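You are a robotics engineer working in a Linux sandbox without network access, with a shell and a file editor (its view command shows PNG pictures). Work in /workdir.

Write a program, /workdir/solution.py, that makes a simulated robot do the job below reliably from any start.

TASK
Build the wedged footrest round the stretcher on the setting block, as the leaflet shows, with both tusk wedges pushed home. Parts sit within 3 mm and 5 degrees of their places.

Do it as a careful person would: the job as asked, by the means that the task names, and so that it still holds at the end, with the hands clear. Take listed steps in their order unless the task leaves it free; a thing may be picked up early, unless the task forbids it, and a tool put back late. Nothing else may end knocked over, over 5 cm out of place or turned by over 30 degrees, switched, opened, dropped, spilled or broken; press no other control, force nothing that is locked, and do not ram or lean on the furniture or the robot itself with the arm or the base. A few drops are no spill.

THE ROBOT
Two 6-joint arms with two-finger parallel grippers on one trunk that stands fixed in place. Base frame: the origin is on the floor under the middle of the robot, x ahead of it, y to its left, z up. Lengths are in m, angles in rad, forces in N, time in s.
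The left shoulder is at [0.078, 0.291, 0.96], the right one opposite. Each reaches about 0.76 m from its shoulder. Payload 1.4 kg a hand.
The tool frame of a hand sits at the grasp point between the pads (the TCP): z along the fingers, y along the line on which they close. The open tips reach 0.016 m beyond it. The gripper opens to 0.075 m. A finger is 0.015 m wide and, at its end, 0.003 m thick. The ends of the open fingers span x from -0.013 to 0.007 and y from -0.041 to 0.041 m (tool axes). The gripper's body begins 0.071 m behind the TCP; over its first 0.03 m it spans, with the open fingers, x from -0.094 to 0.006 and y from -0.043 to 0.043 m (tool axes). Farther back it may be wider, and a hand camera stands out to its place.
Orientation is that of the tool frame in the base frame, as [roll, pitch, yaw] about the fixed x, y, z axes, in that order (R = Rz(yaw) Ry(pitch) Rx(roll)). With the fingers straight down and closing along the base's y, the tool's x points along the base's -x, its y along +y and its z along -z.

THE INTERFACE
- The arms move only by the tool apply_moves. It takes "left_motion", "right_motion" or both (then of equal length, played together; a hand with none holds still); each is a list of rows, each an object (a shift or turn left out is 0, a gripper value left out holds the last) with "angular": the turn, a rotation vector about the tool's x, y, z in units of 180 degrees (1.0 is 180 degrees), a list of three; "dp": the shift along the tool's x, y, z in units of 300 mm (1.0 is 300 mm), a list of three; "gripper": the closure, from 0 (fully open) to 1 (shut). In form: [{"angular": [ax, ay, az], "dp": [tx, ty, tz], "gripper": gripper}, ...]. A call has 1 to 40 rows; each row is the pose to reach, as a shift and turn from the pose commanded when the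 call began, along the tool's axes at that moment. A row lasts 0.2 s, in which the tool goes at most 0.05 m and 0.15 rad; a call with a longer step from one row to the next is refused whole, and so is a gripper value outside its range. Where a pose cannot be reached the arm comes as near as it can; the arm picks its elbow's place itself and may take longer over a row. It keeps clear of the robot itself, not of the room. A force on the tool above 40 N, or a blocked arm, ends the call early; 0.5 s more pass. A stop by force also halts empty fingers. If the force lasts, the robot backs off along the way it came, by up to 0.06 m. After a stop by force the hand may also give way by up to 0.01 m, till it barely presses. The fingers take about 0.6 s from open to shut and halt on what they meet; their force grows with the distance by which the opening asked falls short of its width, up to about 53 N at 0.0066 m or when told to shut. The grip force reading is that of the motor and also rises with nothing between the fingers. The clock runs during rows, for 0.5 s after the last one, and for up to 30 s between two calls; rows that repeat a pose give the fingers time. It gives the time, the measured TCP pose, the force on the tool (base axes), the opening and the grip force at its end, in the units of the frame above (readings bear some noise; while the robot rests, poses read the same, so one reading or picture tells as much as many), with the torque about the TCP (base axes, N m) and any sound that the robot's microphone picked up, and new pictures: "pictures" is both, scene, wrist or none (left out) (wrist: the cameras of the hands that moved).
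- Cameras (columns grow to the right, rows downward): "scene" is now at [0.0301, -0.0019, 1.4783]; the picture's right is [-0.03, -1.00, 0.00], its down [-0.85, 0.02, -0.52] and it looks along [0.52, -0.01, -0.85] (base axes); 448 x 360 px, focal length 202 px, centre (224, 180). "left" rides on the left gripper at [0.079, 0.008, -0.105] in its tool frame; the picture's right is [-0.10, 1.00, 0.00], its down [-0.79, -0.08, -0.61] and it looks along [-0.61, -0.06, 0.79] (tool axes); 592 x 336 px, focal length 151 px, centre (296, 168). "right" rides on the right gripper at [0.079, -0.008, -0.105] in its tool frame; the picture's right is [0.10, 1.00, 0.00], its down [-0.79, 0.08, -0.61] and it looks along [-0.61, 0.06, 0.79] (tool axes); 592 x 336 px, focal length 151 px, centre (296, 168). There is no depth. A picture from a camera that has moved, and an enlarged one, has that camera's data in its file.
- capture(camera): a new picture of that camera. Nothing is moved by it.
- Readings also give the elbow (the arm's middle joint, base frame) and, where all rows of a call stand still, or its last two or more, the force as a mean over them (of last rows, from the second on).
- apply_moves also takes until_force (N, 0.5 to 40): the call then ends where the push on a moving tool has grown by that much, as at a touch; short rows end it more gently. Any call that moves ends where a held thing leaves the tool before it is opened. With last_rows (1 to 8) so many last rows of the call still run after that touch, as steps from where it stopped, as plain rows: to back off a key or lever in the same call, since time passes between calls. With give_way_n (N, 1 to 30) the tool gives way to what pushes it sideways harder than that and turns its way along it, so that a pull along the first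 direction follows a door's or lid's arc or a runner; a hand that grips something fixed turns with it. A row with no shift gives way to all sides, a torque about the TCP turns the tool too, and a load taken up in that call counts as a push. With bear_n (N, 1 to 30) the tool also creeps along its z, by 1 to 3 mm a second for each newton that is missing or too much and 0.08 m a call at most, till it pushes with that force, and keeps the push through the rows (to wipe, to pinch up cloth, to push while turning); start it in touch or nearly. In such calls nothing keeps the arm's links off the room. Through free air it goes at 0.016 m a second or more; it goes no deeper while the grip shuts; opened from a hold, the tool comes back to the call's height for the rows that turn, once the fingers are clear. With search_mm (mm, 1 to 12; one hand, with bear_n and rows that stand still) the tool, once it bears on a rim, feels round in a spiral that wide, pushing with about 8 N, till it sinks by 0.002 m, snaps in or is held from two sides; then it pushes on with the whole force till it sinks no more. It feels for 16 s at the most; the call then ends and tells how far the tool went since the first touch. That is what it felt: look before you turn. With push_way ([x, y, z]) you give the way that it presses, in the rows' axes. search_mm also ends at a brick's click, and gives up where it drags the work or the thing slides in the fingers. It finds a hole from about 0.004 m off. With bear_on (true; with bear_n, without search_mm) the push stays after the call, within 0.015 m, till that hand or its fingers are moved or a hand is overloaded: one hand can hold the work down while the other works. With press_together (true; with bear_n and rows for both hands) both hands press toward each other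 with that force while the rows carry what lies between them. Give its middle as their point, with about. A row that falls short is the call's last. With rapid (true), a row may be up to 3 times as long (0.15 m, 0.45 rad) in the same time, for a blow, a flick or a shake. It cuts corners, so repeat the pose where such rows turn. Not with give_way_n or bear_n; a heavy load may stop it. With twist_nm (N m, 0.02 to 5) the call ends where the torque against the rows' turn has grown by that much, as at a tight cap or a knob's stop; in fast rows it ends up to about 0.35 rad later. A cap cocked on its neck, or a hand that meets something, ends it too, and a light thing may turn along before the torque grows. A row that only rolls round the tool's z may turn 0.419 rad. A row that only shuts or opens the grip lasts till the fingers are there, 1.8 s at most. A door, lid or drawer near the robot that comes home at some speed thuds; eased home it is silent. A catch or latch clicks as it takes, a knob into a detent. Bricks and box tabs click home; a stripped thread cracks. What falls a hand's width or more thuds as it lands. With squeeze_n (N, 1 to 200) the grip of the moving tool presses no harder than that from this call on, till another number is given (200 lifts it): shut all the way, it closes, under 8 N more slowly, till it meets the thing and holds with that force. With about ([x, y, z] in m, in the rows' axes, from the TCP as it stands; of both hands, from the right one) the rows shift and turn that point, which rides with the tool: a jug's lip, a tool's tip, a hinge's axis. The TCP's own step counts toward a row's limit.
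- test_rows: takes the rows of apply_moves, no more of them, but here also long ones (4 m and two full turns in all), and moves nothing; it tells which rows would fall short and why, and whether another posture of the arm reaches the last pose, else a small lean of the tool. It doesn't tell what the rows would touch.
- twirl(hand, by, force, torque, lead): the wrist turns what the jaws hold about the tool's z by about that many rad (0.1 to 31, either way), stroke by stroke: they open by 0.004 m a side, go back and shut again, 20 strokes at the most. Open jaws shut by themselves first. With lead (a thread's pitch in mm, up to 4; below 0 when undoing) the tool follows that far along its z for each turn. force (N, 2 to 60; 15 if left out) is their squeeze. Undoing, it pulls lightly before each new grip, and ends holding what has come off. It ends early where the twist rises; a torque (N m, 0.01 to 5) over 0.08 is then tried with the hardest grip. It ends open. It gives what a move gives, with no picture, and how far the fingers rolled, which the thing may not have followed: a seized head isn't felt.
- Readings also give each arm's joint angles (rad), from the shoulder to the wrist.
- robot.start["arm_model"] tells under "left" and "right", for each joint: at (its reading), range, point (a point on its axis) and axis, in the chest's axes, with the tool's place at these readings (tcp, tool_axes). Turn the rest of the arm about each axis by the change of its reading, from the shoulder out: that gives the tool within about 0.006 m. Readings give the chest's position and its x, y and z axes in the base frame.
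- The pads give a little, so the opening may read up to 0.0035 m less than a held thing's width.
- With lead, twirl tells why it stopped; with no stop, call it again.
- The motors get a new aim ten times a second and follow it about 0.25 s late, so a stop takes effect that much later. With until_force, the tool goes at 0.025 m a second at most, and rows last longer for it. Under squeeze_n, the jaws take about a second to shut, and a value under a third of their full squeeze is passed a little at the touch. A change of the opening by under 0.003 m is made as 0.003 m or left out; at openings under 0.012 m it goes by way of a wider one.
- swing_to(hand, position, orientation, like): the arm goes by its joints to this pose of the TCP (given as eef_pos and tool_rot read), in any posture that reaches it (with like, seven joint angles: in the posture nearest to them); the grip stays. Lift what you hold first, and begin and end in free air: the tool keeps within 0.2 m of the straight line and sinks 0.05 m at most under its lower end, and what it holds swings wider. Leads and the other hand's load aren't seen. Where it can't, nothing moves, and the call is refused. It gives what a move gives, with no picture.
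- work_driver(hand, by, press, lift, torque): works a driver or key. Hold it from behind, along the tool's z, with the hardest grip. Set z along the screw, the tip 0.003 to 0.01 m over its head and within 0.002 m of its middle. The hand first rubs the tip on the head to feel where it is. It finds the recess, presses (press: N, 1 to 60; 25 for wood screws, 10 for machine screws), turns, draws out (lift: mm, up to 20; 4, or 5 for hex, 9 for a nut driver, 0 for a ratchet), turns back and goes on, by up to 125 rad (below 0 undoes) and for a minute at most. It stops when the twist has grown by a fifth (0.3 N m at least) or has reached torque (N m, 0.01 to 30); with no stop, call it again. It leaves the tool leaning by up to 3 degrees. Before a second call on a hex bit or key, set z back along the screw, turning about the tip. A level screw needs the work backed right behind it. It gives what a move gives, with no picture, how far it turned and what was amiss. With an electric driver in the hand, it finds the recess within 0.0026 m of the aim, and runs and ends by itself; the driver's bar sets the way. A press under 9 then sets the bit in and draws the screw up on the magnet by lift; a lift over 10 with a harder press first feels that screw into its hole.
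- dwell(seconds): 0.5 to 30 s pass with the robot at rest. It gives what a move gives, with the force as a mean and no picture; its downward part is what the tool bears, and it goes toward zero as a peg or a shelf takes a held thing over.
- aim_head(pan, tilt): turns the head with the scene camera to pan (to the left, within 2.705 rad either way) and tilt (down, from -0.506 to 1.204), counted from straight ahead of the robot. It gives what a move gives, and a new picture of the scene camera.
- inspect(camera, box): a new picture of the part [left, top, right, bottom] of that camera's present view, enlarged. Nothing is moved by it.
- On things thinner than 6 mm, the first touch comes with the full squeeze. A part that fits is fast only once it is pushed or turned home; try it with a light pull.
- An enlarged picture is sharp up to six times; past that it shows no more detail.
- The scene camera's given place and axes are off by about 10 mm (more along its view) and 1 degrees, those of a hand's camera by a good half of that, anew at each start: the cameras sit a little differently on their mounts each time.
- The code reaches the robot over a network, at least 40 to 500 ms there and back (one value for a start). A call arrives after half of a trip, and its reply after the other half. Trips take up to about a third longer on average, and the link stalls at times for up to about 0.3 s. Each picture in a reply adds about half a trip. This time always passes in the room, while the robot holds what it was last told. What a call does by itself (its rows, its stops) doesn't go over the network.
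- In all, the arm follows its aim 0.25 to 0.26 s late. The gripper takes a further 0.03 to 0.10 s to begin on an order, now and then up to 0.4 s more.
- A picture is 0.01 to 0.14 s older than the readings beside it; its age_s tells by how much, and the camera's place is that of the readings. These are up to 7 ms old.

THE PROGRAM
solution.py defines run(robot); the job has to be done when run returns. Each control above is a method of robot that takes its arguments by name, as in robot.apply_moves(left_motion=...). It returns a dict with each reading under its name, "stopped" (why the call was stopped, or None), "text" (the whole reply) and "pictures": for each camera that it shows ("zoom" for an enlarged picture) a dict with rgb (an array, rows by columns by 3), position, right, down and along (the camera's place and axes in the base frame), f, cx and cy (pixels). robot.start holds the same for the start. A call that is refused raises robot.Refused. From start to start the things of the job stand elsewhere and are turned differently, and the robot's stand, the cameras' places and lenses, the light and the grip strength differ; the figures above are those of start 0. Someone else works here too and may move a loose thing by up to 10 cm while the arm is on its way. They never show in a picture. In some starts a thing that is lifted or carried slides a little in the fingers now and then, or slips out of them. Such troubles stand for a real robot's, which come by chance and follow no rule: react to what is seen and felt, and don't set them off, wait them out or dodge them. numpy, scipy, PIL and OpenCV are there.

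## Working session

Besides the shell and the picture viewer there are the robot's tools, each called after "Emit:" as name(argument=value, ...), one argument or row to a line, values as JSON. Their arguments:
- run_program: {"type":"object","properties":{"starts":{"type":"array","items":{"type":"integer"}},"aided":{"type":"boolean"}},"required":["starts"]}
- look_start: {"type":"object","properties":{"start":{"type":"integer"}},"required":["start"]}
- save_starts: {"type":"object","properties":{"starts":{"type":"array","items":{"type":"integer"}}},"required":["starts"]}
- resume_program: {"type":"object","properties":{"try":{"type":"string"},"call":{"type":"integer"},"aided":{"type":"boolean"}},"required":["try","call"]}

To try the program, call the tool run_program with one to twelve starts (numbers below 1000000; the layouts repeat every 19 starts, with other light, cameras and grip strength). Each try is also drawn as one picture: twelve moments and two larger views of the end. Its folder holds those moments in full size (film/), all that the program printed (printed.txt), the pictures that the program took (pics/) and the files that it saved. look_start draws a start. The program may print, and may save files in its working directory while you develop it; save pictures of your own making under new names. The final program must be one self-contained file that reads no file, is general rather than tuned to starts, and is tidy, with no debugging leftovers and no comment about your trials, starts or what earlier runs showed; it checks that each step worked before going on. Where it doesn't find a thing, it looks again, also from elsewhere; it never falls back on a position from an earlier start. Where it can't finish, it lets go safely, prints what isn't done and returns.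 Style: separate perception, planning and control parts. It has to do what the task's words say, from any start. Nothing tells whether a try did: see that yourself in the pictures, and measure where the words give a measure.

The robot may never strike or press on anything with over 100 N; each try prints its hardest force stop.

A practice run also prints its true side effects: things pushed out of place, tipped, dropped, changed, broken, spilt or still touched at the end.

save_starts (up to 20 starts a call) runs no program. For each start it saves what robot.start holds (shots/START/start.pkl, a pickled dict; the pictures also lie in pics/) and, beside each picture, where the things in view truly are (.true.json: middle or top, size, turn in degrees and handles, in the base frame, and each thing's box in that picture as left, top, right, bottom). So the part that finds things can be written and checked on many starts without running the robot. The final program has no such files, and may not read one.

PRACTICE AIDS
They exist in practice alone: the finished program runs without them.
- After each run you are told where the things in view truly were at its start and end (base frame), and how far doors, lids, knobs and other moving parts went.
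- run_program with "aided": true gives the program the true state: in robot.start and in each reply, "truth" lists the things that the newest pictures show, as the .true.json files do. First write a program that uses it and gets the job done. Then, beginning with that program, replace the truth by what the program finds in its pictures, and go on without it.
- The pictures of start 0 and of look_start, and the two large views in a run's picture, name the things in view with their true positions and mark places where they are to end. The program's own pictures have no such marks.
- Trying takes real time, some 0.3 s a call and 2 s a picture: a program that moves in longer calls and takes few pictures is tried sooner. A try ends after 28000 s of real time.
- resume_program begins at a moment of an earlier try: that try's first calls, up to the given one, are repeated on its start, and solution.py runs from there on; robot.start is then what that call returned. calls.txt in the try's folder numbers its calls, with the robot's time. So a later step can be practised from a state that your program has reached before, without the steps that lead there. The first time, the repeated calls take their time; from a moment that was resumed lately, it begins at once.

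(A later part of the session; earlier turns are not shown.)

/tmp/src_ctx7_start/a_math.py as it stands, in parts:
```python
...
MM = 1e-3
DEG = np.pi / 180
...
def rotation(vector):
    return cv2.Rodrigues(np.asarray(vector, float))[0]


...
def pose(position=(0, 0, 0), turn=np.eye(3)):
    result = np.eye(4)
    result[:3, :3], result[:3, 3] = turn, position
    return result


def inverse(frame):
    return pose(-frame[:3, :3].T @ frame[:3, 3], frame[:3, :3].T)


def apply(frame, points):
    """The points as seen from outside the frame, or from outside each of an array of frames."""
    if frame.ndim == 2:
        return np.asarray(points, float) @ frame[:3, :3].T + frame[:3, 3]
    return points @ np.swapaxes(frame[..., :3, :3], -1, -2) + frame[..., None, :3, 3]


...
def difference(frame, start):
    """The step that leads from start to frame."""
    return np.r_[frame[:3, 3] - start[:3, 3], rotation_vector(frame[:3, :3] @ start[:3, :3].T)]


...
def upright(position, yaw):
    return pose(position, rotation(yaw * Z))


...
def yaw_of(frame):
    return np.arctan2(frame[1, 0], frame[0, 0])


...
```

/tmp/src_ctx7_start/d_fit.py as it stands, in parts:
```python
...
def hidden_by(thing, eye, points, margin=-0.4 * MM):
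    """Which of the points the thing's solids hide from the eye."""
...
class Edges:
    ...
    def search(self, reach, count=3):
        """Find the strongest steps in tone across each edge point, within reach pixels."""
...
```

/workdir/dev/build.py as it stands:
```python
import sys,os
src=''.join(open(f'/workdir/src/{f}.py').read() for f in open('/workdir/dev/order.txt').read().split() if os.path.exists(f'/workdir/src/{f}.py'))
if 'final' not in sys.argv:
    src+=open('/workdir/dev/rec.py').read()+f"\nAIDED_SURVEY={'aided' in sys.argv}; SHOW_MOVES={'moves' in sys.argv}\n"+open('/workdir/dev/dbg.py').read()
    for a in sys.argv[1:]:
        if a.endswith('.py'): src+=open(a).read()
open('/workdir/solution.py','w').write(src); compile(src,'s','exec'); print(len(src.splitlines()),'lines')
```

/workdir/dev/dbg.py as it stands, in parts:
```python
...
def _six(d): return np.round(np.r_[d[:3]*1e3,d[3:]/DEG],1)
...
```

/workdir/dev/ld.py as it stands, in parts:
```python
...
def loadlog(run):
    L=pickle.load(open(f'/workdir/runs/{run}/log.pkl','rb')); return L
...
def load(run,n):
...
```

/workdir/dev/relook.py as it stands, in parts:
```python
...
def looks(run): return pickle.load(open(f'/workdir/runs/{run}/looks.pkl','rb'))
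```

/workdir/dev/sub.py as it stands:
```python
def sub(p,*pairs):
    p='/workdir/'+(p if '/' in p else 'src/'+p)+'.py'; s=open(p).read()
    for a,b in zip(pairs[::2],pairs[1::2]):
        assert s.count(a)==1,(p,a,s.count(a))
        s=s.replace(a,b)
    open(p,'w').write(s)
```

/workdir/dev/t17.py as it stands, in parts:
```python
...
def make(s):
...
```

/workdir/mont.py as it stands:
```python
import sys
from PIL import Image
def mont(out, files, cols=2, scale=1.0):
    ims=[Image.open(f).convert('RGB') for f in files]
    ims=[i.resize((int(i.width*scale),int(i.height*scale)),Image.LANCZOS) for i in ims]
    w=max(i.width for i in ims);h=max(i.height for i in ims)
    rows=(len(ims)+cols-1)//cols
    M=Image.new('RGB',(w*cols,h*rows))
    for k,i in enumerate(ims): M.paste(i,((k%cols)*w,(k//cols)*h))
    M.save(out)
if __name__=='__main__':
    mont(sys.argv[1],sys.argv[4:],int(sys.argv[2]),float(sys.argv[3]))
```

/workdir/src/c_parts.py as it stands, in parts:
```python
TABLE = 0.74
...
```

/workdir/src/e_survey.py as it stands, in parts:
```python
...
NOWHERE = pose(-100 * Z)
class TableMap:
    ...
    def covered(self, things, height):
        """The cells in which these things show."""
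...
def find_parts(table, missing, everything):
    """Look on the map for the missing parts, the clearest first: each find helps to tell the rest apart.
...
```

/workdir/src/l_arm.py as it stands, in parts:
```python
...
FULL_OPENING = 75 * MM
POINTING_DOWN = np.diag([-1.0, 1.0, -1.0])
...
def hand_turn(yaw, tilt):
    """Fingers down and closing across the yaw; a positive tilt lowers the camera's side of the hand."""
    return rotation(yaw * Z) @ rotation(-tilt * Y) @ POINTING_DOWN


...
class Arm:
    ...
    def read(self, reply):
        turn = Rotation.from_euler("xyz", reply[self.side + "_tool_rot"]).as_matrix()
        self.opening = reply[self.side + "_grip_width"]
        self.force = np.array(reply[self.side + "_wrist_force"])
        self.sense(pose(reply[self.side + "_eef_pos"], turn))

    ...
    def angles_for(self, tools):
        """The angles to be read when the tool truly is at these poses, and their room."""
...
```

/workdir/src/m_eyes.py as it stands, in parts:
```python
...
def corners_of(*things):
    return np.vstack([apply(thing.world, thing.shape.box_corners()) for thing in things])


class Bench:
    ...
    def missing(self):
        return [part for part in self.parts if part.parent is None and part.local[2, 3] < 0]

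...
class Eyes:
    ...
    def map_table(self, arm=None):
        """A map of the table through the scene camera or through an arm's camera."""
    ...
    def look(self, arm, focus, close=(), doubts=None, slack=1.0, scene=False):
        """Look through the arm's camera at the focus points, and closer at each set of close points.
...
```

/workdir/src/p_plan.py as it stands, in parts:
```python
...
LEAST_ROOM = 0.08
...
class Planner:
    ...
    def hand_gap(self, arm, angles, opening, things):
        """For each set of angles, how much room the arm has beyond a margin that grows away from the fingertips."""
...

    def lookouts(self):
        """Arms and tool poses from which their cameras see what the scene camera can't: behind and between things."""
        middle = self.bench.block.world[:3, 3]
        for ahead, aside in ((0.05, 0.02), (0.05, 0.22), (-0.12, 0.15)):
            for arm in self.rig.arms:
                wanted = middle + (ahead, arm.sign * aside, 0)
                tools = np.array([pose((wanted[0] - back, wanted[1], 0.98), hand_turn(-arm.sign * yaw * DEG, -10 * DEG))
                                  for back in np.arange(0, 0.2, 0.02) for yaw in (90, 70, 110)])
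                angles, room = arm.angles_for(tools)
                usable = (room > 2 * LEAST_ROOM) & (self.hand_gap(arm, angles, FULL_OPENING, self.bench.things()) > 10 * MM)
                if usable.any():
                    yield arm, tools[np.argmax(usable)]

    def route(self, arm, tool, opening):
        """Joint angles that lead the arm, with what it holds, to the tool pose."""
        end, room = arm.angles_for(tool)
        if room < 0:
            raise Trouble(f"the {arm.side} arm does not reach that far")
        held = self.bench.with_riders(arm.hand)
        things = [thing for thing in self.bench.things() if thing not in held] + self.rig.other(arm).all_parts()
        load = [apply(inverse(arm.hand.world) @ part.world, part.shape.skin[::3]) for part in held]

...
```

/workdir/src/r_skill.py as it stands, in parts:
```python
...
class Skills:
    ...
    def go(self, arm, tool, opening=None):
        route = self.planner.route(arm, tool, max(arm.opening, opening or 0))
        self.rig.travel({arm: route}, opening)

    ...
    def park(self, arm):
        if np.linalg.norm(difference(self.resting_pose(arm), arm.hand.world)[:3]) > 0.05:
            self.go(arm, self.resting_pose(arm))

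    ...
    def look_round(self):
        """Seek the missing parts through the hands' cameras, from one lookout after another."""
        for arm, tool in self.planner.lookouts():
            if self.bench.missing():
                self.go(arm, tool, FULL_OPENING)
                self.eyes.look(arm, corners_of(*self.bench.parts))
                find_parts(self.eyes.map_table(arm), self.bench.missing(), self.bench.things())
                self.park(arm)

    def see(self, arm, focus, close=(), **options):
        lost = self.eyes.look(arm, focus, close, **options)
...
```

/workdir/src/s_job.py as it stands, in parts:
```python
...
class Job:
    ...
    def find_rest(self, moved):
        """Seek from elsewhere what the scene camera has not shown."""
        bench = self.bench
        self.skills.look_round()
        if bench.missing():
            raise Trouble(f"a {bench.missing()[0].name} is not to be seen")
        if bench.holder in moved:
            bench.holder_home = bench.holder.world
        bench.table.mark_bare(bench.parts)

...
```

```bash
cd /workdir && python3 - <<'E'
import re
s=open('src/p_plan.py').read()
a=s.index('    def lookouts(self):'); b=s.index('    def route(self')
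s=s[:a]+'''    def lookouts(self, count=4):
        """Arms and tool poses from which their cameras see most of the table that parts hide from the scene camera."""
        table, things, random = self.bench.table, self.bench.things(), np.random.default_rng(0)
        points, options = table.points(TABLE)[table.covered(self.bench.parts, TABLE)][::23], []
        for arm in self.rig.arms:
            draws = random.uniform((0.25, -0.1, 0.92, -2, -0.3, -0.6), (0.65, 0.5, 1.0, 2, 0.3, 0), (700, 6))
            tools = np.array([pose((x, arm.sign * y, z), rotation(lean * Y) @ hand_turn(yaw, tilt))
                              for x, y, z, yaw, tilt, lean in draws])
            angles, room = arm.angles_for(tools)
            for index in np.flatnonzero(room > 3 * LEAST_ROOM)[:100]:
                camera = tools[index] @ arm.camera.local
                right, down, depth = apply(inverse(camera), points).T
                hidden = np.any([hidden_by(thing, camera[:3, 3], points) for thing in things], axis=0)
                seen = (np.abs(right) < 1.5 * depth) & (-depth < down) & (down < 0) & (depth < 0.4) & ~hidden
                if self.hand_gap(arm, angles[[index]], FULL_OPENING, things)[0] > 15 * MM:
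                    options.append((arm, tools[index], seen))
        weights = np.ones(len(points))
        for _ in range(count):
            arm, tool, seen = max(options, key=lambda option: weights @ option[2])
            weights[seen] *= 0.2
            yield arm, tool

'''+s[b:]
open('src/p_plan.py','w').write(s)
exec(open('dev/sub.py').read())
sub('r_skill','''        for arm, tool in self.planner.lookouts():
            if self.bench.missing():
                self.go(arm, tool, FULL_OPENING)
                self.eyes.look(arm, corners_of(*self.bench.parts))
                find_parts(self.eyes.map_table(arm), self.bench.missing(), self.bench.things())
                self.park(arm)
''','''        for arm, tool in self.planner.lookouts():
            self.go(arm, tool, FULL_OPENING)
            self.eyes.look(arm, corners_of(*self.bench.parts))
            find_parts(self.eyes.map_table(arm), self.bench.missing(), self.bench.things())
            self.park(arm)
            if not self.bench.missing():
                break
''')
sub('s_job','''        self.skills.look_round()
        if bench.missing():''','''        if bench.missing():
            self.skills.look_round()
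        if bench.missing():''')
E
python3 dev/build.py moves
cat > /tmp/a.py <<'E'
exec(open('/workdir/dev/ld.py').read())
for s in (3,0,6,2):
    J=make(s); t0=time.time()
    if s==3: J.bench.parts[6].local=NOWHERE
    for arm,t in J.planner.lookouts(): print(s,arm.side,np.round(t[:3,3]*1e3),np.round((t@arm.camera.local)[:3,3]*1e3),round(yaw_of(t@pose(turn=POINTING_DOWN))/DEG),round(time.time()-t0))
E
python3 /tmp/a.py; sed -n 139,200p runs/022_start88/dbg.txt | cut -c1-200
```

```text
2307 lines
3 right [ 575. -448.  993.] [ 470. -501. 1053.] 42 1
3 right [ 443. -474.  932.] [ 341. -458. 1014.] -25 1
3 left [270.  60. 925.] [ 247.  138. 1029.] -104 1
3 right [ 607. -305.  966.] [ 501. -366. 1017.] 38 1
0 right [ 607. -305.  966.] [ 501. -364. 1017.] 38 1
0 left [557.  96. 989.] [ 557.  172. 1096.] -114 1
0 right [ 484. -312.  959.] [ 384. -302. 1044.] -13 1
0 left [535. 406. 974.] [ 442.  455. 1054.] -31 1
6 right [ 433. -304.  952.] [ 348. -327. 1050.] 16 1
6 right [ 329. -478.  926.] [ 225. -457. 1004.] -18 1
6 left [535. 406. 974.] [ 442.  455. 1054.] -31 1
6 right [269. -22. 935.] [ 169.  -26. 1019.] -3 1
2 left [461. 412. 934.] [ 366.  428. 1023.] -6 1
2 left [322. 364. 921.] [ 248.  356. 1029.] 14 1
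2 right [ 341. -143.  926.] [ 284. -231. 1005.] 60 1
2 right [269. -22. 935.] [ 170.  -25. 1020.] -3 1
[179] look r hand[-0.2 -0.3 -0.   0.1  0.   0. ] str:1.00/47 leg:0.97/90 rai:0.97/96 tre:1.00/20 leg:0.86/31 rai:1.00/82 tre:1.00/14 wed:1.00/24 |   (1.4s)
[180]   move r err[ 1.8 -1.6  2.8 -0.  -0.1  0.2] lag[-1.1  0.9 -1.7  0.   0.1 -0.1]
[181] look r hand[-0.7  0.2  0.2 -0.   0.  -0. ] str:1.00/28 peg:1.00/25 leg:0.96/89 rai:0.98/59 tre:1.00/20 leg:0.87/38 rai:0.97/98 tre:1.00/11 wed:0.96/19 |   (0.7s)
[182]   move r err[ 1.  -0.5  1.2 -0.1 -0.3  0.2] lag[-1.6  1.2 -2.4  0.1  0.2 -0.2]
[183]   move r err[-1.3  1.6 -2.2  0.4  0.3 -0.1] lag[-0.9  0.3 -1.1 -0.1  0.1 -0.1]
[184]   move r err[-1.6  0.4 -2.3  0.2  0.3  0. ] lag[ 0.1  0.1  0.3 -0.2 -0.1 -0.1]
[185] opening 0 [0.0112]
[186]   move r err[-2.1  1.4 -3.4  0.3  0.6  0.1] lag[ 1.3 -0.9  2.1 -0.2 -0.4 -0.1]
[187]   move r err[ 0.3 -0.2 -2.2  0.1  0.2 -0. ] lag[ 1.1 -0.7  3.4 -0.2 -0.5 -0. ]
[188] look r hand[-0.4  0.5 -0.1  0.   0.1  0.1] str:1.00/49 leg:0.98/146 rai:1.00/77 tre:1.00/4 leg:0.97/93 rai:1.00/69 tre:1.00/3 wed:1.00/25 |   (0.7s)
[190] look r hand[ 1.1 -0.1  0.3 -0.  -0.1 -0.1] str:1.00/14 peg:1.00/69 leg:0.93/287 rai:0.96/19 tre:1.00/17 leg:0.95/62 rai:0.93/65 tre:0.83/17 peg:1.00/8 peg:1.00/5 wed:1.00/44 |   (1.3s)
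[191]   move r err[ 1.1 -2.7 -2.6 -0.2  0.2 -0.2] lag[-0.7  1.6  1.6  0.1 -0.1  0.1]
[191] >> sink right  32 
[192]   move r err[-1.1  0.6 -0.8  0.   0.2 -0. ] lag[ 0.   1.2  2.1  0.1 -0.2  0.2]
[193]   move r err[ 0.5  0.1  2.   0.1 -0.1  0.1] lag[-0.3  1.2  0.9  0.  -0.1  0.1]
[195] look r hand[-0.4  0.8  0.5 -0.1 -0.2  0.1] str:1.00/191 peg:0.95/19 leg:0.95/475 rai:1.00/190 tre:0.96/17 leg:0.97/211 rai:0.97/197 tre:1.00/18 peg:1.00/3 wed:1.00/11 wed:1.00/84 |   (1.3s)
[196]   move r err[-0.5  0.9  0.9 -0.  -0.1 -0. ] lag[ 0.   0.7  0.3  0.  -0.1  0.1]
[197]   move r err[ 0.4 -0.2  2.8 -0.  -0.2  0.2] lag[-0.2  0.8 -1.3  0.   0.1  0. ]
[198]   move r err[-0.1  1.5 -1.8 -0.1  0.1  0.1] lag[-0.1 -0.1 -0.2  0.1  0.  -0. ]
[199]   move r err[ 0.2 -2.3 -2.8  0.   0.4 -0.1] lag[-0.3  1.3  1.4  0.1 -0.2  0. ]
[200]   move r err[-1.7  2.2 -2.9  0.   0.1 -0. ] lag[ 0.8 -0.   3.2  0.1 -0.2  0.1]
[201]   move r err[ 1.1 -1.3 -0.5 -0.2  0.  -0.1] lag[ 0.5  0.4  3.2  0.1 -0.3  0.1]
[201] >> sink right  16 
[202]   move r err[-0.5  1.5  1.3  0.2 -0.2  0.3] lag[ 0.7 -0.5  2.4 -0.  -0.1 -0.1]
[203]   move r err[-0.2 -0.8  1.5  0.1 -0.   0.2] lag[ 0.9 -0.   1.5 -0.1 -0.1 -0.2]
[204]   move r err[ 1.2 -0.2  2.6  0.1 -0.2 -0.1] lag[ 0.1  0.1 -0.1 -0.1 -0.  -0.1]
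[205]   move r err[-1.4  0.1 -1.5 -0.4  0.3 -0.1] lag[ 1.   0.   0.9  0.1 -0.2 -0. ]
[206]   move r err[ 0.6  0.2 -0.6  0.1 -0.1  0. ] lag[ 0.6 -0.1  1.2  0.  -0.1 -0. ]
[208] look r hand[-0.1  0.  -0.5 -0.  -0.1  0. ] str:1.00/249 peg:1.00/15 leg:0.98/394 rai:1.00/192 leg:0.95/172 rai:0.98/188 tre:1.00/7 wed:1.00/11 wed:1.00/86 |   (1.4s)
[209]   move r err[ 0.9 -1.  -0.  -0.1  0.1 -0.2] lag[ 0.1  0.5  1.2  0.1 -0.2  0.1]
[210]   move r err[-0.1 -0.4 -2.1 -0.1 -0.1 -0.1] lag[ 0.2  0.8  2.4  0.2 -0.1  0.1]
[211]   move r err[-0.5  0.9  6.6  0.3 -0.   0.1] lag[ 0.4  0.5  2.4  0.1 -0.1  0. ]
[212]   move r err[ 0.6  0.4 10.1  0.6  0.2 -0. ] lag[ 0.2  0.4  2.4 -0.1 -0.2  0.1]
[213]   move r err[-1.   0.8 -0.9 -0.3  0.1  0.1] lag[ 0.8 -0.1  3.   0.  -0.2  0. ]
[214]   move r err[-0.4  0.1  3.   0.2  0.1  0.3] lag[ 1.  -0.1  1.2 -0.1 -0.3 -0.1]
[215]   move r err[ 1.4 -0.3  2.5 -0.  -0.4 -0.2] lag[ 0.2  0.  -0.3 -0.   0.  -0. ]
[216]   move r err[-0.6  0.7 -2.6  0.   0.  -0. ] lag[ 0.6 -0.4  1.2 -0.1  0.  -0. ]
[217]   move r err[-0.3 -0.7 -1.3 -0.1  0.4 -0.2] lag[ 0.8  0.1  2.   0.  -0.2  0.1]
[218]   move r err[ 1.  -0.1  1.1  0.1 -0.1  0.1] lag[ 0.2  0.1  1.4 -0.  -0.2 -0. ]
[219]   move r err[ 0.9  0.8 -1.8 -0.  -0.2 -0.1] lag[-0.4 -0.4  2.5 -0.  -0.1  0. ]
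[220]   move r err[-1.  -0.4  0.5 -0.1  0.3  0. ] lag[ 0.2 -0.1  2.2  0.1 -0.3  0. ]
[221]   move r err[-0.3 -0.2 -1.6  0.1 -0.1  0.2] lag[ 0.4 -0.1  3.1  0.  -0.2 -0.1]
[222]   move r err[ 1.6  1.3  7.8  0.5 -1.  -0. ] lag[-0.1 -0.4  3.1 -0.1  0.1 -0.1]
[223]   move r err[ 2.4  1.7 10.6  0.5 -1.   0.2] lag[-0.8 -0.9  3.1 -0.3  0.4 -0.2]
[224]   move r err[-1.6  0.1  6.5 -0.2  0.2 -0.1] lag[ 0.2 -1.  -0.8 -0.2  0.3 -0.1]
[225]   move r err[ 0.4 -0.1 -0.9 -0.1  0.3  0. ] lag[-0.1 -0.9 -0.3 -0.1  0.1 -0.1]
[227] look r hand[-0.5  0.3  0.1  0.  -0.1  0. ] str:0.99/246 peg:0.96/19 leg:0.95/412 rai:1.00/195 leg:0.96/175 rai:1.00/195 tre:1.00/3 wed:0.87/11 wed:1.00/87 |   (1.4s)
[228]   move r err[-1.1  1.1 -0.3  0.2  0.1  0.1] lag[ 0.6 -1.6 -0.1 -0.2  0.1 -0.2]
[229]   move r err[-0.2 -0.9 -0.4 -0.   0.2  0.1] lag[ 0.7 -1.   0.1 -0.2 -0.1 -0.2]
[230]   move r err[-0.3 -0.9 -1.8 -0.1 -0.1 -0.1] lag[ 0.8 -0.5  1.2 -0.1 -0.  -0.1]
[231]   move r err[ 0.4 -0.6  0.  -0.2  0.  -0.1] lag[ 0.6 -0.2  1.2  0.  -0.  -0.1]
[232]   move r err[ 0.5 -0.5 -1.5  0.2  0.1 -0.2] lag[ 0.3  0.1  2.  -0.1 -0.1  0. ]
[233]   move r err[ 3.2  0.8  8.2  0.3 -1.1  0.1] lag[-0.7 -0.1  2.  -0.2  0.3  0. ]
[234]   move r err[ 4.   0.4 11.8  0.5 -1.1 -0.1] lag[-1.9 -0.3  2.  -0.3  0.6  0. ]
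[235]   move r err[-2.1 -0.4  0.5 -0.4  0.5 -0.1] lag[-0.6 -0.   1.7 -0.1  0.3  0.1]
[236]   move r err[-1.2 -0.5 -0.1  0.   0.2  0.2] lag[ 0.1  0.3  1.7 -0.1  0.1 -0. ]
[237]   move r err[-1.1  1.1 -1.7 -0.2  0.5  0.1] lag[ 0.7 -0.4  2.7  0.  -0.2 -0.1]
[238]   move r err[-0.8 -0.5 -0.6  0.   0.3 -0.1] lag[ 1.2 -0.   3.1  0.  -0.4 -0. ]
[239]   move r err[ 1.2  0.   0.3 -0.2 -0.3 -0.1] lag[ 0.5 -0.   2.9  0.1 -0.2  0. ]
[240]   move r err[ 0.8 -0.6  3.   0.1 -0.4 -0. ] lag[0.  0.3 1.1 0.1 0.  0. ]
[241]   move r err[ 0.4  0.4  3.6  0.  -0.1  0.1] lag[-0.2  0.  -1.1  0.1  0.1 -0. ]
[242]   move r err[-1.6 -0.3 -3.9 -0.   0.2 -0.2] lag[ 0.7  0.2  1.2  0.1 -0.   0.1]
```

```bash
cd /workdir && cat > dev/t33.py <<'E'
import sys,glob,re,collections
st=collections.defaultdict(list)
for d in sorted(sum((glob.glob(f'/workdir/runs/{r}_start*') for r in sys.argv[1:]),[])):
    L=open(d+'/dbg.txt').read().split('\n'); kind=None
    for i,l in enumerate(L):
        m=re.search(r'\] plan (\w+)',l)
        if m: kind=m.group(1)
        m=re.search(r'\[(\d+)\] >> sink \w+ +(\d+)',l)
        if m:
            j=next(j for j in range(i+1,len(L)) if '>>' in L[j] or 'opening' in L[j] or 'Trouble' in L[j] or j==len(L)-1)
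            st[kind,m.group(2)].append(sum('move' in x for x in L[i:j]))
for k,v in st.items(): print(k,sorted(v))
E
python3 dev/t33.py 020 021 022
```

```text
('wedge', '33') [3, 3, 4, 4, 4, 4, 5, 5, 5, 5, 6, 6, 6, 6, 6, 7, 7, 9]
('wedge', '13') [6, 6, 10]
('rail', '32') [3, 3, 4, 5, 6, 6, 6, 6, 6, 6, 7, 8, 8, 8, 9, 9, 11]
('rail', '16') [3, 4, 4, 5, 5, 5, 6, 6, 7, 7, 7, 8, 9, 10, 13, 61, 82]
('peg', '22') [4, 4, 4, 5, 5, 5, 5, 5, 5, 5, 6, 6, 6, 6, 6, 6, 7, 7, 7, 8, 8, 8, 8, 8, 8, 8, 9, 9, 9, 9, 9, 12]
('tread', '18') [3, 4, 4, 5, 5, 7, 7, 7, 8, 8, 8, 9, 9, 12, 13, 13]
```

```bash
cd /workdir && for d in runs/02[012]_start*; do awk -v d=$d '/plan rail/{p=$0} /sink .* 16/{n=0;on=1;next} on&&/move/{n++} on&&/>>|opening|Trouble/{if(n>12)print d,n,p; on=0}' $d/dbg.txt; done; grep -n "sink .* 16" runs/022_start93/dbg.txt
```

```text
runs/022_start88 82 [176] plan rail [ 467. -381.  756.] ('right', array([-46.,   0.,   7.]), 'tilt', 50, 'yaw', 26, 89, 'lean', 9, 1, 'drop', 0) (36.7s)
runs/022_start92 13 [205] plan rail [ 490. -421.  756.] ('right', array([ 3., -0., 10.]), 'tilt', 20, 'yaw', -2, 90, 'lean', 0, 1, 'drop', 0) (0.3s)
runs/022_start93 61 [196] plan rail [ 533. -208.  756.] ('left', array([-46.,   0.,   7.]), 'tilt', 50, 'yaw', 1, -89, 'lean', 9, 1, 'drop', 0) (36.1s)
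174:[217] >> sink left  16 
268:[315] >> sink right  16 
```

```bash
cd /workdir && sed -n 174,250p runs/022_start93/dbg.txt | awk '/look/ || /err/{ if ($0 ~ /look/) print; else {split($0,a,"[][]"); n=split(a[4],e," "); if (e[3]>4.2) print} }' | cut -c1-220; sed -n 244,252p runs/022_start93/dbg.txt | cut -c1-200; ls runs/022_start93/ov_02[2-9]*
```

```text
[218]   move l err[-1.5 -1.7  6.6 -0.3  0.1  0. ] lag[ 1.5  0.8 -2.   0.3 -0.4  0. ]
[219]   move l err[-0.9 -0.6  7.  -0.4 -0.2 -0.1] lag[ 2.1  1.1 -6.2  0.5 -0.3  0.1]
[220]   move l err[-0.4 -0.   6.4 -0.4 -0.2  0.1] lag[  2.3   1.2 -10.1   0.8  -0.2   0. ]
[221]   move l err[-0.6 -2.   5.2 -0.3  0.2 -0.1] lag[  2.6   2.3 -13.2   1.   -0.3   0.1]
[222]   move l err[-0.5 -2.2  4.3 -0.6 -0.1 -0.1] lag[  2.9   3.6 -15.    1.3  -0.2   0.2]
[224] look l hand[-0.6 -0.1  0.5 -0.2  0.   0. ] str:1.00/235 peg:1.00/17 leg:0.99/165 leg:0.93/479 rai:1.00/192 peg:0.89/15 wed:0.99/68 wed:1.00/18 |   (2.0s)
[225]   move l err[-1.6 -1.2  4.3 -0.7  0.1 -0.1] lag[  3.9   4.3 -15.    1.8  -0.3   0.2]
[230]   move l err[-2.1 -0.1 15.  -0.7  0.5  0.1] lag[  7.3   7.3 -15.    3.   -1.3   0.2]
[231]   move l err[-3.3 -2.6 17.1 -1.5  1.2 -0.1] lag[  8.2   8.1 -15.    3.   -1.6   0.3]
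[237]   move l err[-2.6 -1.  13.9 -0.9  0.   0. ] lag[  9.8   9.3 -15.    3.   -2.2   0.2]
[238]   move l err[-2.6 -1.5 17.1 -1.6  0.9  0. ] lag[ 10.6   9.8 -15.    3.   -2.4   0.2]
[242] look l hand[-1.  -1.4  0.1 -0.3  0.1 -0.1] str:0.99/234 peg:0.92/12 leg:0.99/151 leg:0.94/449 rai:0.99/191 peg:1.00/9 wed:1.00/67 wed:1.00/18 | str[0.2 1.4 0.  0.  0.  0. ] rai[ 0.7 -0.   0.5  0.1  1.6 -0.2]  (2.5s
[248]   move l err[-2.7 -0.3 12.3 -1.7  0.7  0. ] lag[ 15.   14.7 -15.    3.   -3.    0.8]
[249]   move l err[-3.  -0.7 15.9 -2.1  1.2 -0.1] lag[ 15.   14.9 -15.    3.   -3.    0.8]
[260]   move l err[13.   1.7  8.2 -0.6 -4.  -0.5] lag[ 11.1  14.  -15.    3.   -1.8   1. ]
[261]   move l err[13.7  1.5 11.9 -0.6 -4.3 -0.3] lag[  7.   13.5 -15.    3.   -0.5   1.1]
[268] look l hand[-0.2 -0.6 -0.7  0.  -0.1 -0.6] str:0.91/267 peg:0.84/25 leg:0.95/141 leg:0.94/348 rai:1.00/184 peg:0.74/14 wed:0.70/57 wed:1.00/18 | str[-0.4  1.5  0.   0.   0.   0.2]  (2.0s)
[274]   move l err[ 0.4 -0.1  7.4 -0.4 -0.3  0.3] lag[ 0.4 -0.6 -0.5  0.1 -0.  -0. ]
[275]   move l err[ 0.9 -0.4 11.1 -0.4 -0.5 -0.1] lag[ 0.1 -0.4 -0.5  0.2  0.2  0. ]
[283]   move l err[-3.8 -1.9 13.1 -0.8  0.6 -0.1] lag[ 1.9 -0.2  1.8  0.3 -0.4  0. ]
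[289] look l hand[ 0.4  0.5 -0.4  0.1 -0.   0.2] str:1.00/168 peg:0.96/26 leg:0.96/247 leg:0.94/528 rai:0.99/250 peg:1.00/19 wed:1.00/49 wed:1.00/18 |   (1.9s)
[292] look r hand[ 0.5 -0.6 -0.   0.   0.  -0.1] str:0.90/66 leg:1.00/80 rai:1.00/79 wed:0.97/26 |   (0.8s)
[294] look r hand[ 0.1 -0.2  0.2 -0.  -0.1 -0. ] str:1.00/41 leg:0.99/107 rai:0.91/85 tre:1.00/2 leg:0.86/7 rai:1.00/9 wed:1.00/1 wed:1.00/21 |   (1.1s)
[289] plan rail [ 499. -353.  756.] ('right', array([-6.,  0.,  7.]), 'tilt', 50, 'yaw', 13, 92, 'lean', 0, 1, 'drop', 0) (0.1s)
[292] look r hand[ 0.5 -0.6 -0.   0.   0.  -0.1] str:0.90/66 leg:1.00/80 rai:1.00/79 wed:0.97/26 |   (0.8s)
[293]   move r err[ 0.4 -2.   3.5  0.1 -0.2  0.3] lag[-0.3  1.2 -2.1 -0.1  0.1 -0.2]
[294] look r hand[ 0.1 -0.2  0.2 -0.  -0.1 -0. ] str:1.00/41 leg:0.99/107 rai:0.91/85 tre:1.00/2 leg:0.86/7 rai:1.00/9 wed:1.00/1 wed:1.00/21 |   (1.1s)
[295]   move r err[ 1.1  0.1 -0.1  0.1 -0.   0. ] lag[-0.9  1.1 -2.1 -0.1  0.1 -0.2]
[296]   move r err[-0.9  2.5 -1.3 -0.1  0.1 -0.2] lag[-0.4 -0.4 -1.3 -0.1  0.1 -0.1]
[297]   move r err[ 0.8  0.1 -0.3  0.  -0.2 -0.2] lag[-0.9 -0.5 -1.1 -0.1  0.2  0. ]
[298] opening 0 [0.011]
[299]   move r err[-0.4 -0.4 -2.7  0.1  0.3  0. ] lag[ 0.2  0.2  1.6 -0.1 -0.2 -0. ]
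runs/022_start93/ov_0224.jpg
runs/022_start93/ov_0242.jpg
runs/022_start93/ov_0268.jpg
runs/022_start93/ov_0289.jpg
runs/022_start93/ov_0292.jpg
runs/022_start93/ov_0294.jpg
```

```bash
cd /workdir && python3 mont.py v/a.png 1 1.3 runs/022_start93/ov_0224.jpg runs/022_start93/ov_0242.jpg && sed -n 158,176p runs/022_start93/dbg.txt | cut -c1-200
```

```text
[201]   move l err[ 0.8 -1.   1.6 -0.1 -0.2  0.1] lag[ 0.5  0.6 -2.7  0.1  0.2 -0.1]
[202]   move l err[ 0.7  0.7 -1.9  0.   0.   0.1] lag[ 0.1  0.2 -1.5  0.   0.2 -0.2]
[203]   move l err[-1.3 -1.3 -0.7  0.  -0.1 -0.2] lag[ 0.9  1.  -1.1  0.   0.2 -0.1]
[204] opening 0 [0.011]
[205]   move l err[-0.2 -0.8 -2.4  0.4  0.3 -0. ] lag[ 0.1  0.5  1.5 -0.2 -0.2  0. ]
[206]   move l err[ 1.1  0.7 -7.1  0.3  0.2 -0. ] lag[-0.5  0.1  5.7 -0.4 -0.3  0. ]
[207] look l hand[ 0.3  0.2  0.2  0.  -0.   0.1] rai:1.00/48 rai:1.00/88 |   (0.9s)
[209] look l hand[ 1.2  0.9  1.1 -0.  -0.3  0. ] str:0.94/17 peg:0.96/55 leg:0.90/70 rai:1.00/3 leg:0.90/285 rai:0.99/70 peg:1.00/15 peg:1.00/2 wed:1.00/42 |   (1.2s)
[210]   move l err[ 1.2  3.2  0.8  0.2 -0.2  0.2] lag[-0.7 -1.9 -0.5 -0.1  0.1 -0.1]
[210] >> sink left  32 
[211]   move l err[-0.7 -1.8 -3.4 -0.   0.3  0.1] lag[-0.3 -0.8  1.6 -0.1 -0.1 -0.1]
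[212]   move l err[ 0.4  0.1  0.9 -0.2 -0.  -0.2] lag[-0.5 -0.9  1.  -0.  -0.1 -0. ]
[214] look l hand[-0.8  0.3 -0.1 -0.   0.   0.1] str:0.99/215 peg:1.00/29 leg:0.99/187 leg:0.94/485 rai:0.97/197 peg:1.00/17 wed:0.99/70 wed:1.00/18 |   (2.0s)
[215]   move l err[-1.2 -0.2 -0.3  0.   0.2 -0.1] lag[ 0.2 -0.8  1.2 -0.  -0.2  0.1]
[216]   move l err[-0.5 -0.3 -1.2 -0.2  0.2  0.1] lag[ 0.5 -0.6  1.9  0.1 -0.3  0. ]
[217]   move l err[-0.4 -1.3  3.2 -0.1  0.3  0.1] lag[ 0.6 -0.2  1.9  0.1 -0.4  0. ]
[217] >> sink left  16 
[218]   move l err[-1.5 -1.7  6.6 -0.3  0.1  0. ] lag[ 1.5  0.8 -2.   0.3 -0.4  0. ]
[219]   move l err[-0.9 -0.6  7.  -0.4 -0.2 -0.1] lag[ 2.1  1.1 -6.2  0.5 -0.3  0.1]
```

View /workdir/v/a.png

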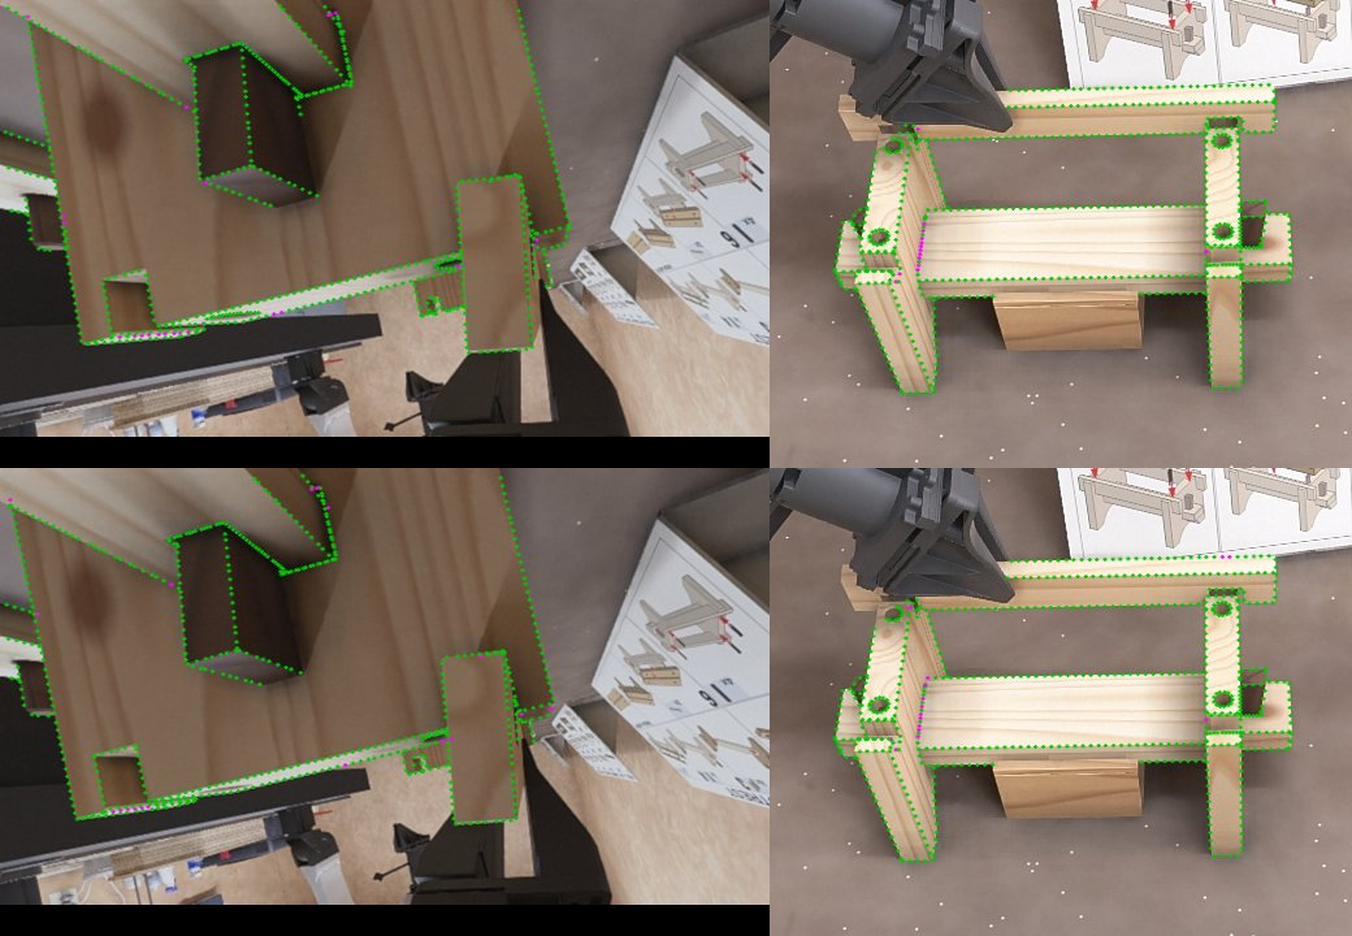

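```bash
cd /workdir && cat > /tmp/a.py <<'E'
exec(open('/workdir/dev/ld.py').read())
run=sys.argv[1]; K=pickle.load(open(f'/workdir/runs/{run}/looks.pkl','rb')); L=loadlog(run)
for k in K:
    if k['n'] in map(int,sys.argv[2:]):
        S=k['parts'][0][1]; print('---',k['n'], 'stretcher',_six(difference(S,upright((0,0,0),-np.pi/2))))
        for name,W,par in k['parts'][1:]:
            if par in('hand','stretcher'):
                l=inverse(S)@W
                if l[0,0]<0: l=l@upright((0,0,0),np.pi)
                print(name,par,_six(difference(l,np.eye(4))))
        print('hand',np.round(apply(inverse(S),k['hand'][:3,3])*1e3,1), 'force',L[k['n']-2]['r'].get(k['arm']+'_wrist_force'),L[k['n']-2]['r'].get(k['arm']+'_joint angles'))
        print([(t['name'],t['centre'],t['yaw'],t['tilt']) for t in L[k['n']]['r'].get('truth',[]) if t['name'] in('notched rail','leg board','tenoned stretcher')])
E
python3 /tmp/a.py 022_start93 214 224 242 268 289
```

```text
--- 214 stretcher [540.5 115.  799.    0.    0.    1.4]
leg stretcher [100.3   0.4   0.2  -0.2  -0.1  -0.1]
leg stretcher [-100.    -0.1    1.3    0.1   -0.    -0.2]
rail hand [-0.4 48.4 81.5  8.9 -0.3  0. ]
wedge stretcher [-117.8   -0.1    5.4   -0.     0.5    0.6]
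wedge stretcher [118.4   0.3   6.1   0.1   0.    0.2]
hand [-45.9  47.2  88.3] force [-2.4, -0.1, -0.6] [0.093, 1.101, 0.0, 0.646, 1.148, 0.675, -1.4]
[('leg board', [0.551, 0.2, 0.8], -90.0, 0), ('notched rail', [0.599, 0.101, 0.88], 90.0, 9), ('leg board', [0.552, 0.0, 0.8], -90.0, 0), ('notched rail', [0.5, -0.364, 0.756], 11.0, 0), ('tenoned stretcher', [0.551, 0.1, 0.799], -90.0, 0)]
--- 224 stretcher [540.8 114.9 799.    0.    0.    1.3]
leg stretcher [100.3   0.6   0.1  -0.2  -0.1  -0.1]
leg stretcher [-99.9   0.4   1.2   0.   -0.1  -0.2]
rail hand [ 2.3 50.9 70.2  8.9 -0.3  0.2]
wedge stretcher [-117.5   -0.3    5.4   -0.1    0.4    0.8]
wedge stretcher [118.5   0.3   6.1   0.2  -0.1   0.2]
hand [-43.1  49.6  76.9] force [-0.3, 1.9, 4.0] [0.096, 1.108, 0.0, 0.681, 1.094, 0.67, -1.389]
[('leg board', [0.552, 0.2, 0.8], -90.0, 0), ('notched rail', [0.602, 0.098, 0.869], 90.0, 9), ('leg board', [0.552, 0.0, 0.8], -90.0, 0), ('notched rail', [0.5, -0.364, 0.756], 11.0, 0), ('tenoned stretcher', [0.552, 0.1, 0.799], -90.0, 0)]
--- 242 stretcher [541.  116.3 799.    0.    0.    1.3]
leg stretcher [100.3   0.7   0.1  -0.2  -0.   -0.1]
leg stretcher [-99.9   0.5   1.2   0.1   0.   -0.2]
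rail hand [ 3.2 51.4 67.3  8.8  0.2  0.4]
wedge stretcher [-117.3   -0.5    5.7    0.     0.5    0.9]
wedge stretcher [118.5   0.3   6.1   0.3  -0.2   0.2]
hand [-42.3  50.   73.9] force [2.3, 0.4, 5.1] [0.087, 1.107, 0.0, 0.705, 1.066, 0.653, -1.393]
[('leg board', [0.552, 0.2, 0.8], -90.0, 0), ('notched rail', [0.602, 0.098, 0.867], 90.0, 8), ('leg board', [0.552, 0.0, 0.8], -90.0, 0), ('notched rail', [0.5, -0.364, 0.756], 11.0, 0), ('tenoned stretcher', [0.552, 0.1, 0.799], -90.0, 0)]
--- 268 stretcher [540.6 117.7 799.    0.    0.    1.5]
leg stretcher [100.3   0.6   0.1  -0.1  -0.1  -0.1]
leg stretcher [-100.1    0.5    1.1    0.3   -0.     0.7]
rail hand [ 0.5 51.7 58.9  9.1  1.1 -0.3]
wedge stretcher [-116.8   -0.3    6.3    0.5    0.7    0.4]
wedge stretcher [118.5   0.2   6.    0.6  -0.3   0.1]
hand [-45.4  50.8  65.5] force [4.9, 1.1, 0.5] [0.082, 1.126, 0.0, 0.691, 1.08, 0.658, -1.41]
[('leg board', [0.551, 0.204, 0.8], -90.0, 0), ('notched rail', [0.603, 0.104, 0.857], 90.0, 9), ('leg board', [0.551, 0.004, 0.8], -90.0, 0), ('notched rail', [0.5, -0.364, 0.756], 11.0, 0), ('tenoned stretcher', [0.551, 0.104, 0.799], -90.0, 0)]
--- 289 stretcher [540.3 118.8 799.    0.    0.    1.5]
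leg stretcher [100.3   0.7   0.3  -0.1   0.   -0.1]
leg stretcher [-100.2    0.2    1.2    0.1    0.1    0. ]
rail stretcher [ 0.1 52.2 45.5  0.5 -0.1 -0. ]
wedge stretcher [-117.2   -0.2    5.7    0.9   -0.5    0.5]
wedge stretcher [118.5   0.3   6.    0.4  -0.3   0.2]
hand [-45.5  42.6 109.6] force [1.6, -0.6, -0.6] [0.073, 1.056, 0.0, 0.667, 1.171, 0.623, -1.4]
[('leg board', [0.551, 0.205, 0.8], -90.0, 0), ('notched rail', [0.603, 0.105, 0.844], 90.0, 0), ('leg board', [0.552, 0.005, 0.8], -90.0, 0), ('notched rail', [0.5, -0.364, 0.756], 11.0, 0), ('tenoned stretcher', [0.551, 0.105, 0.799], -90.0, 0)]
```

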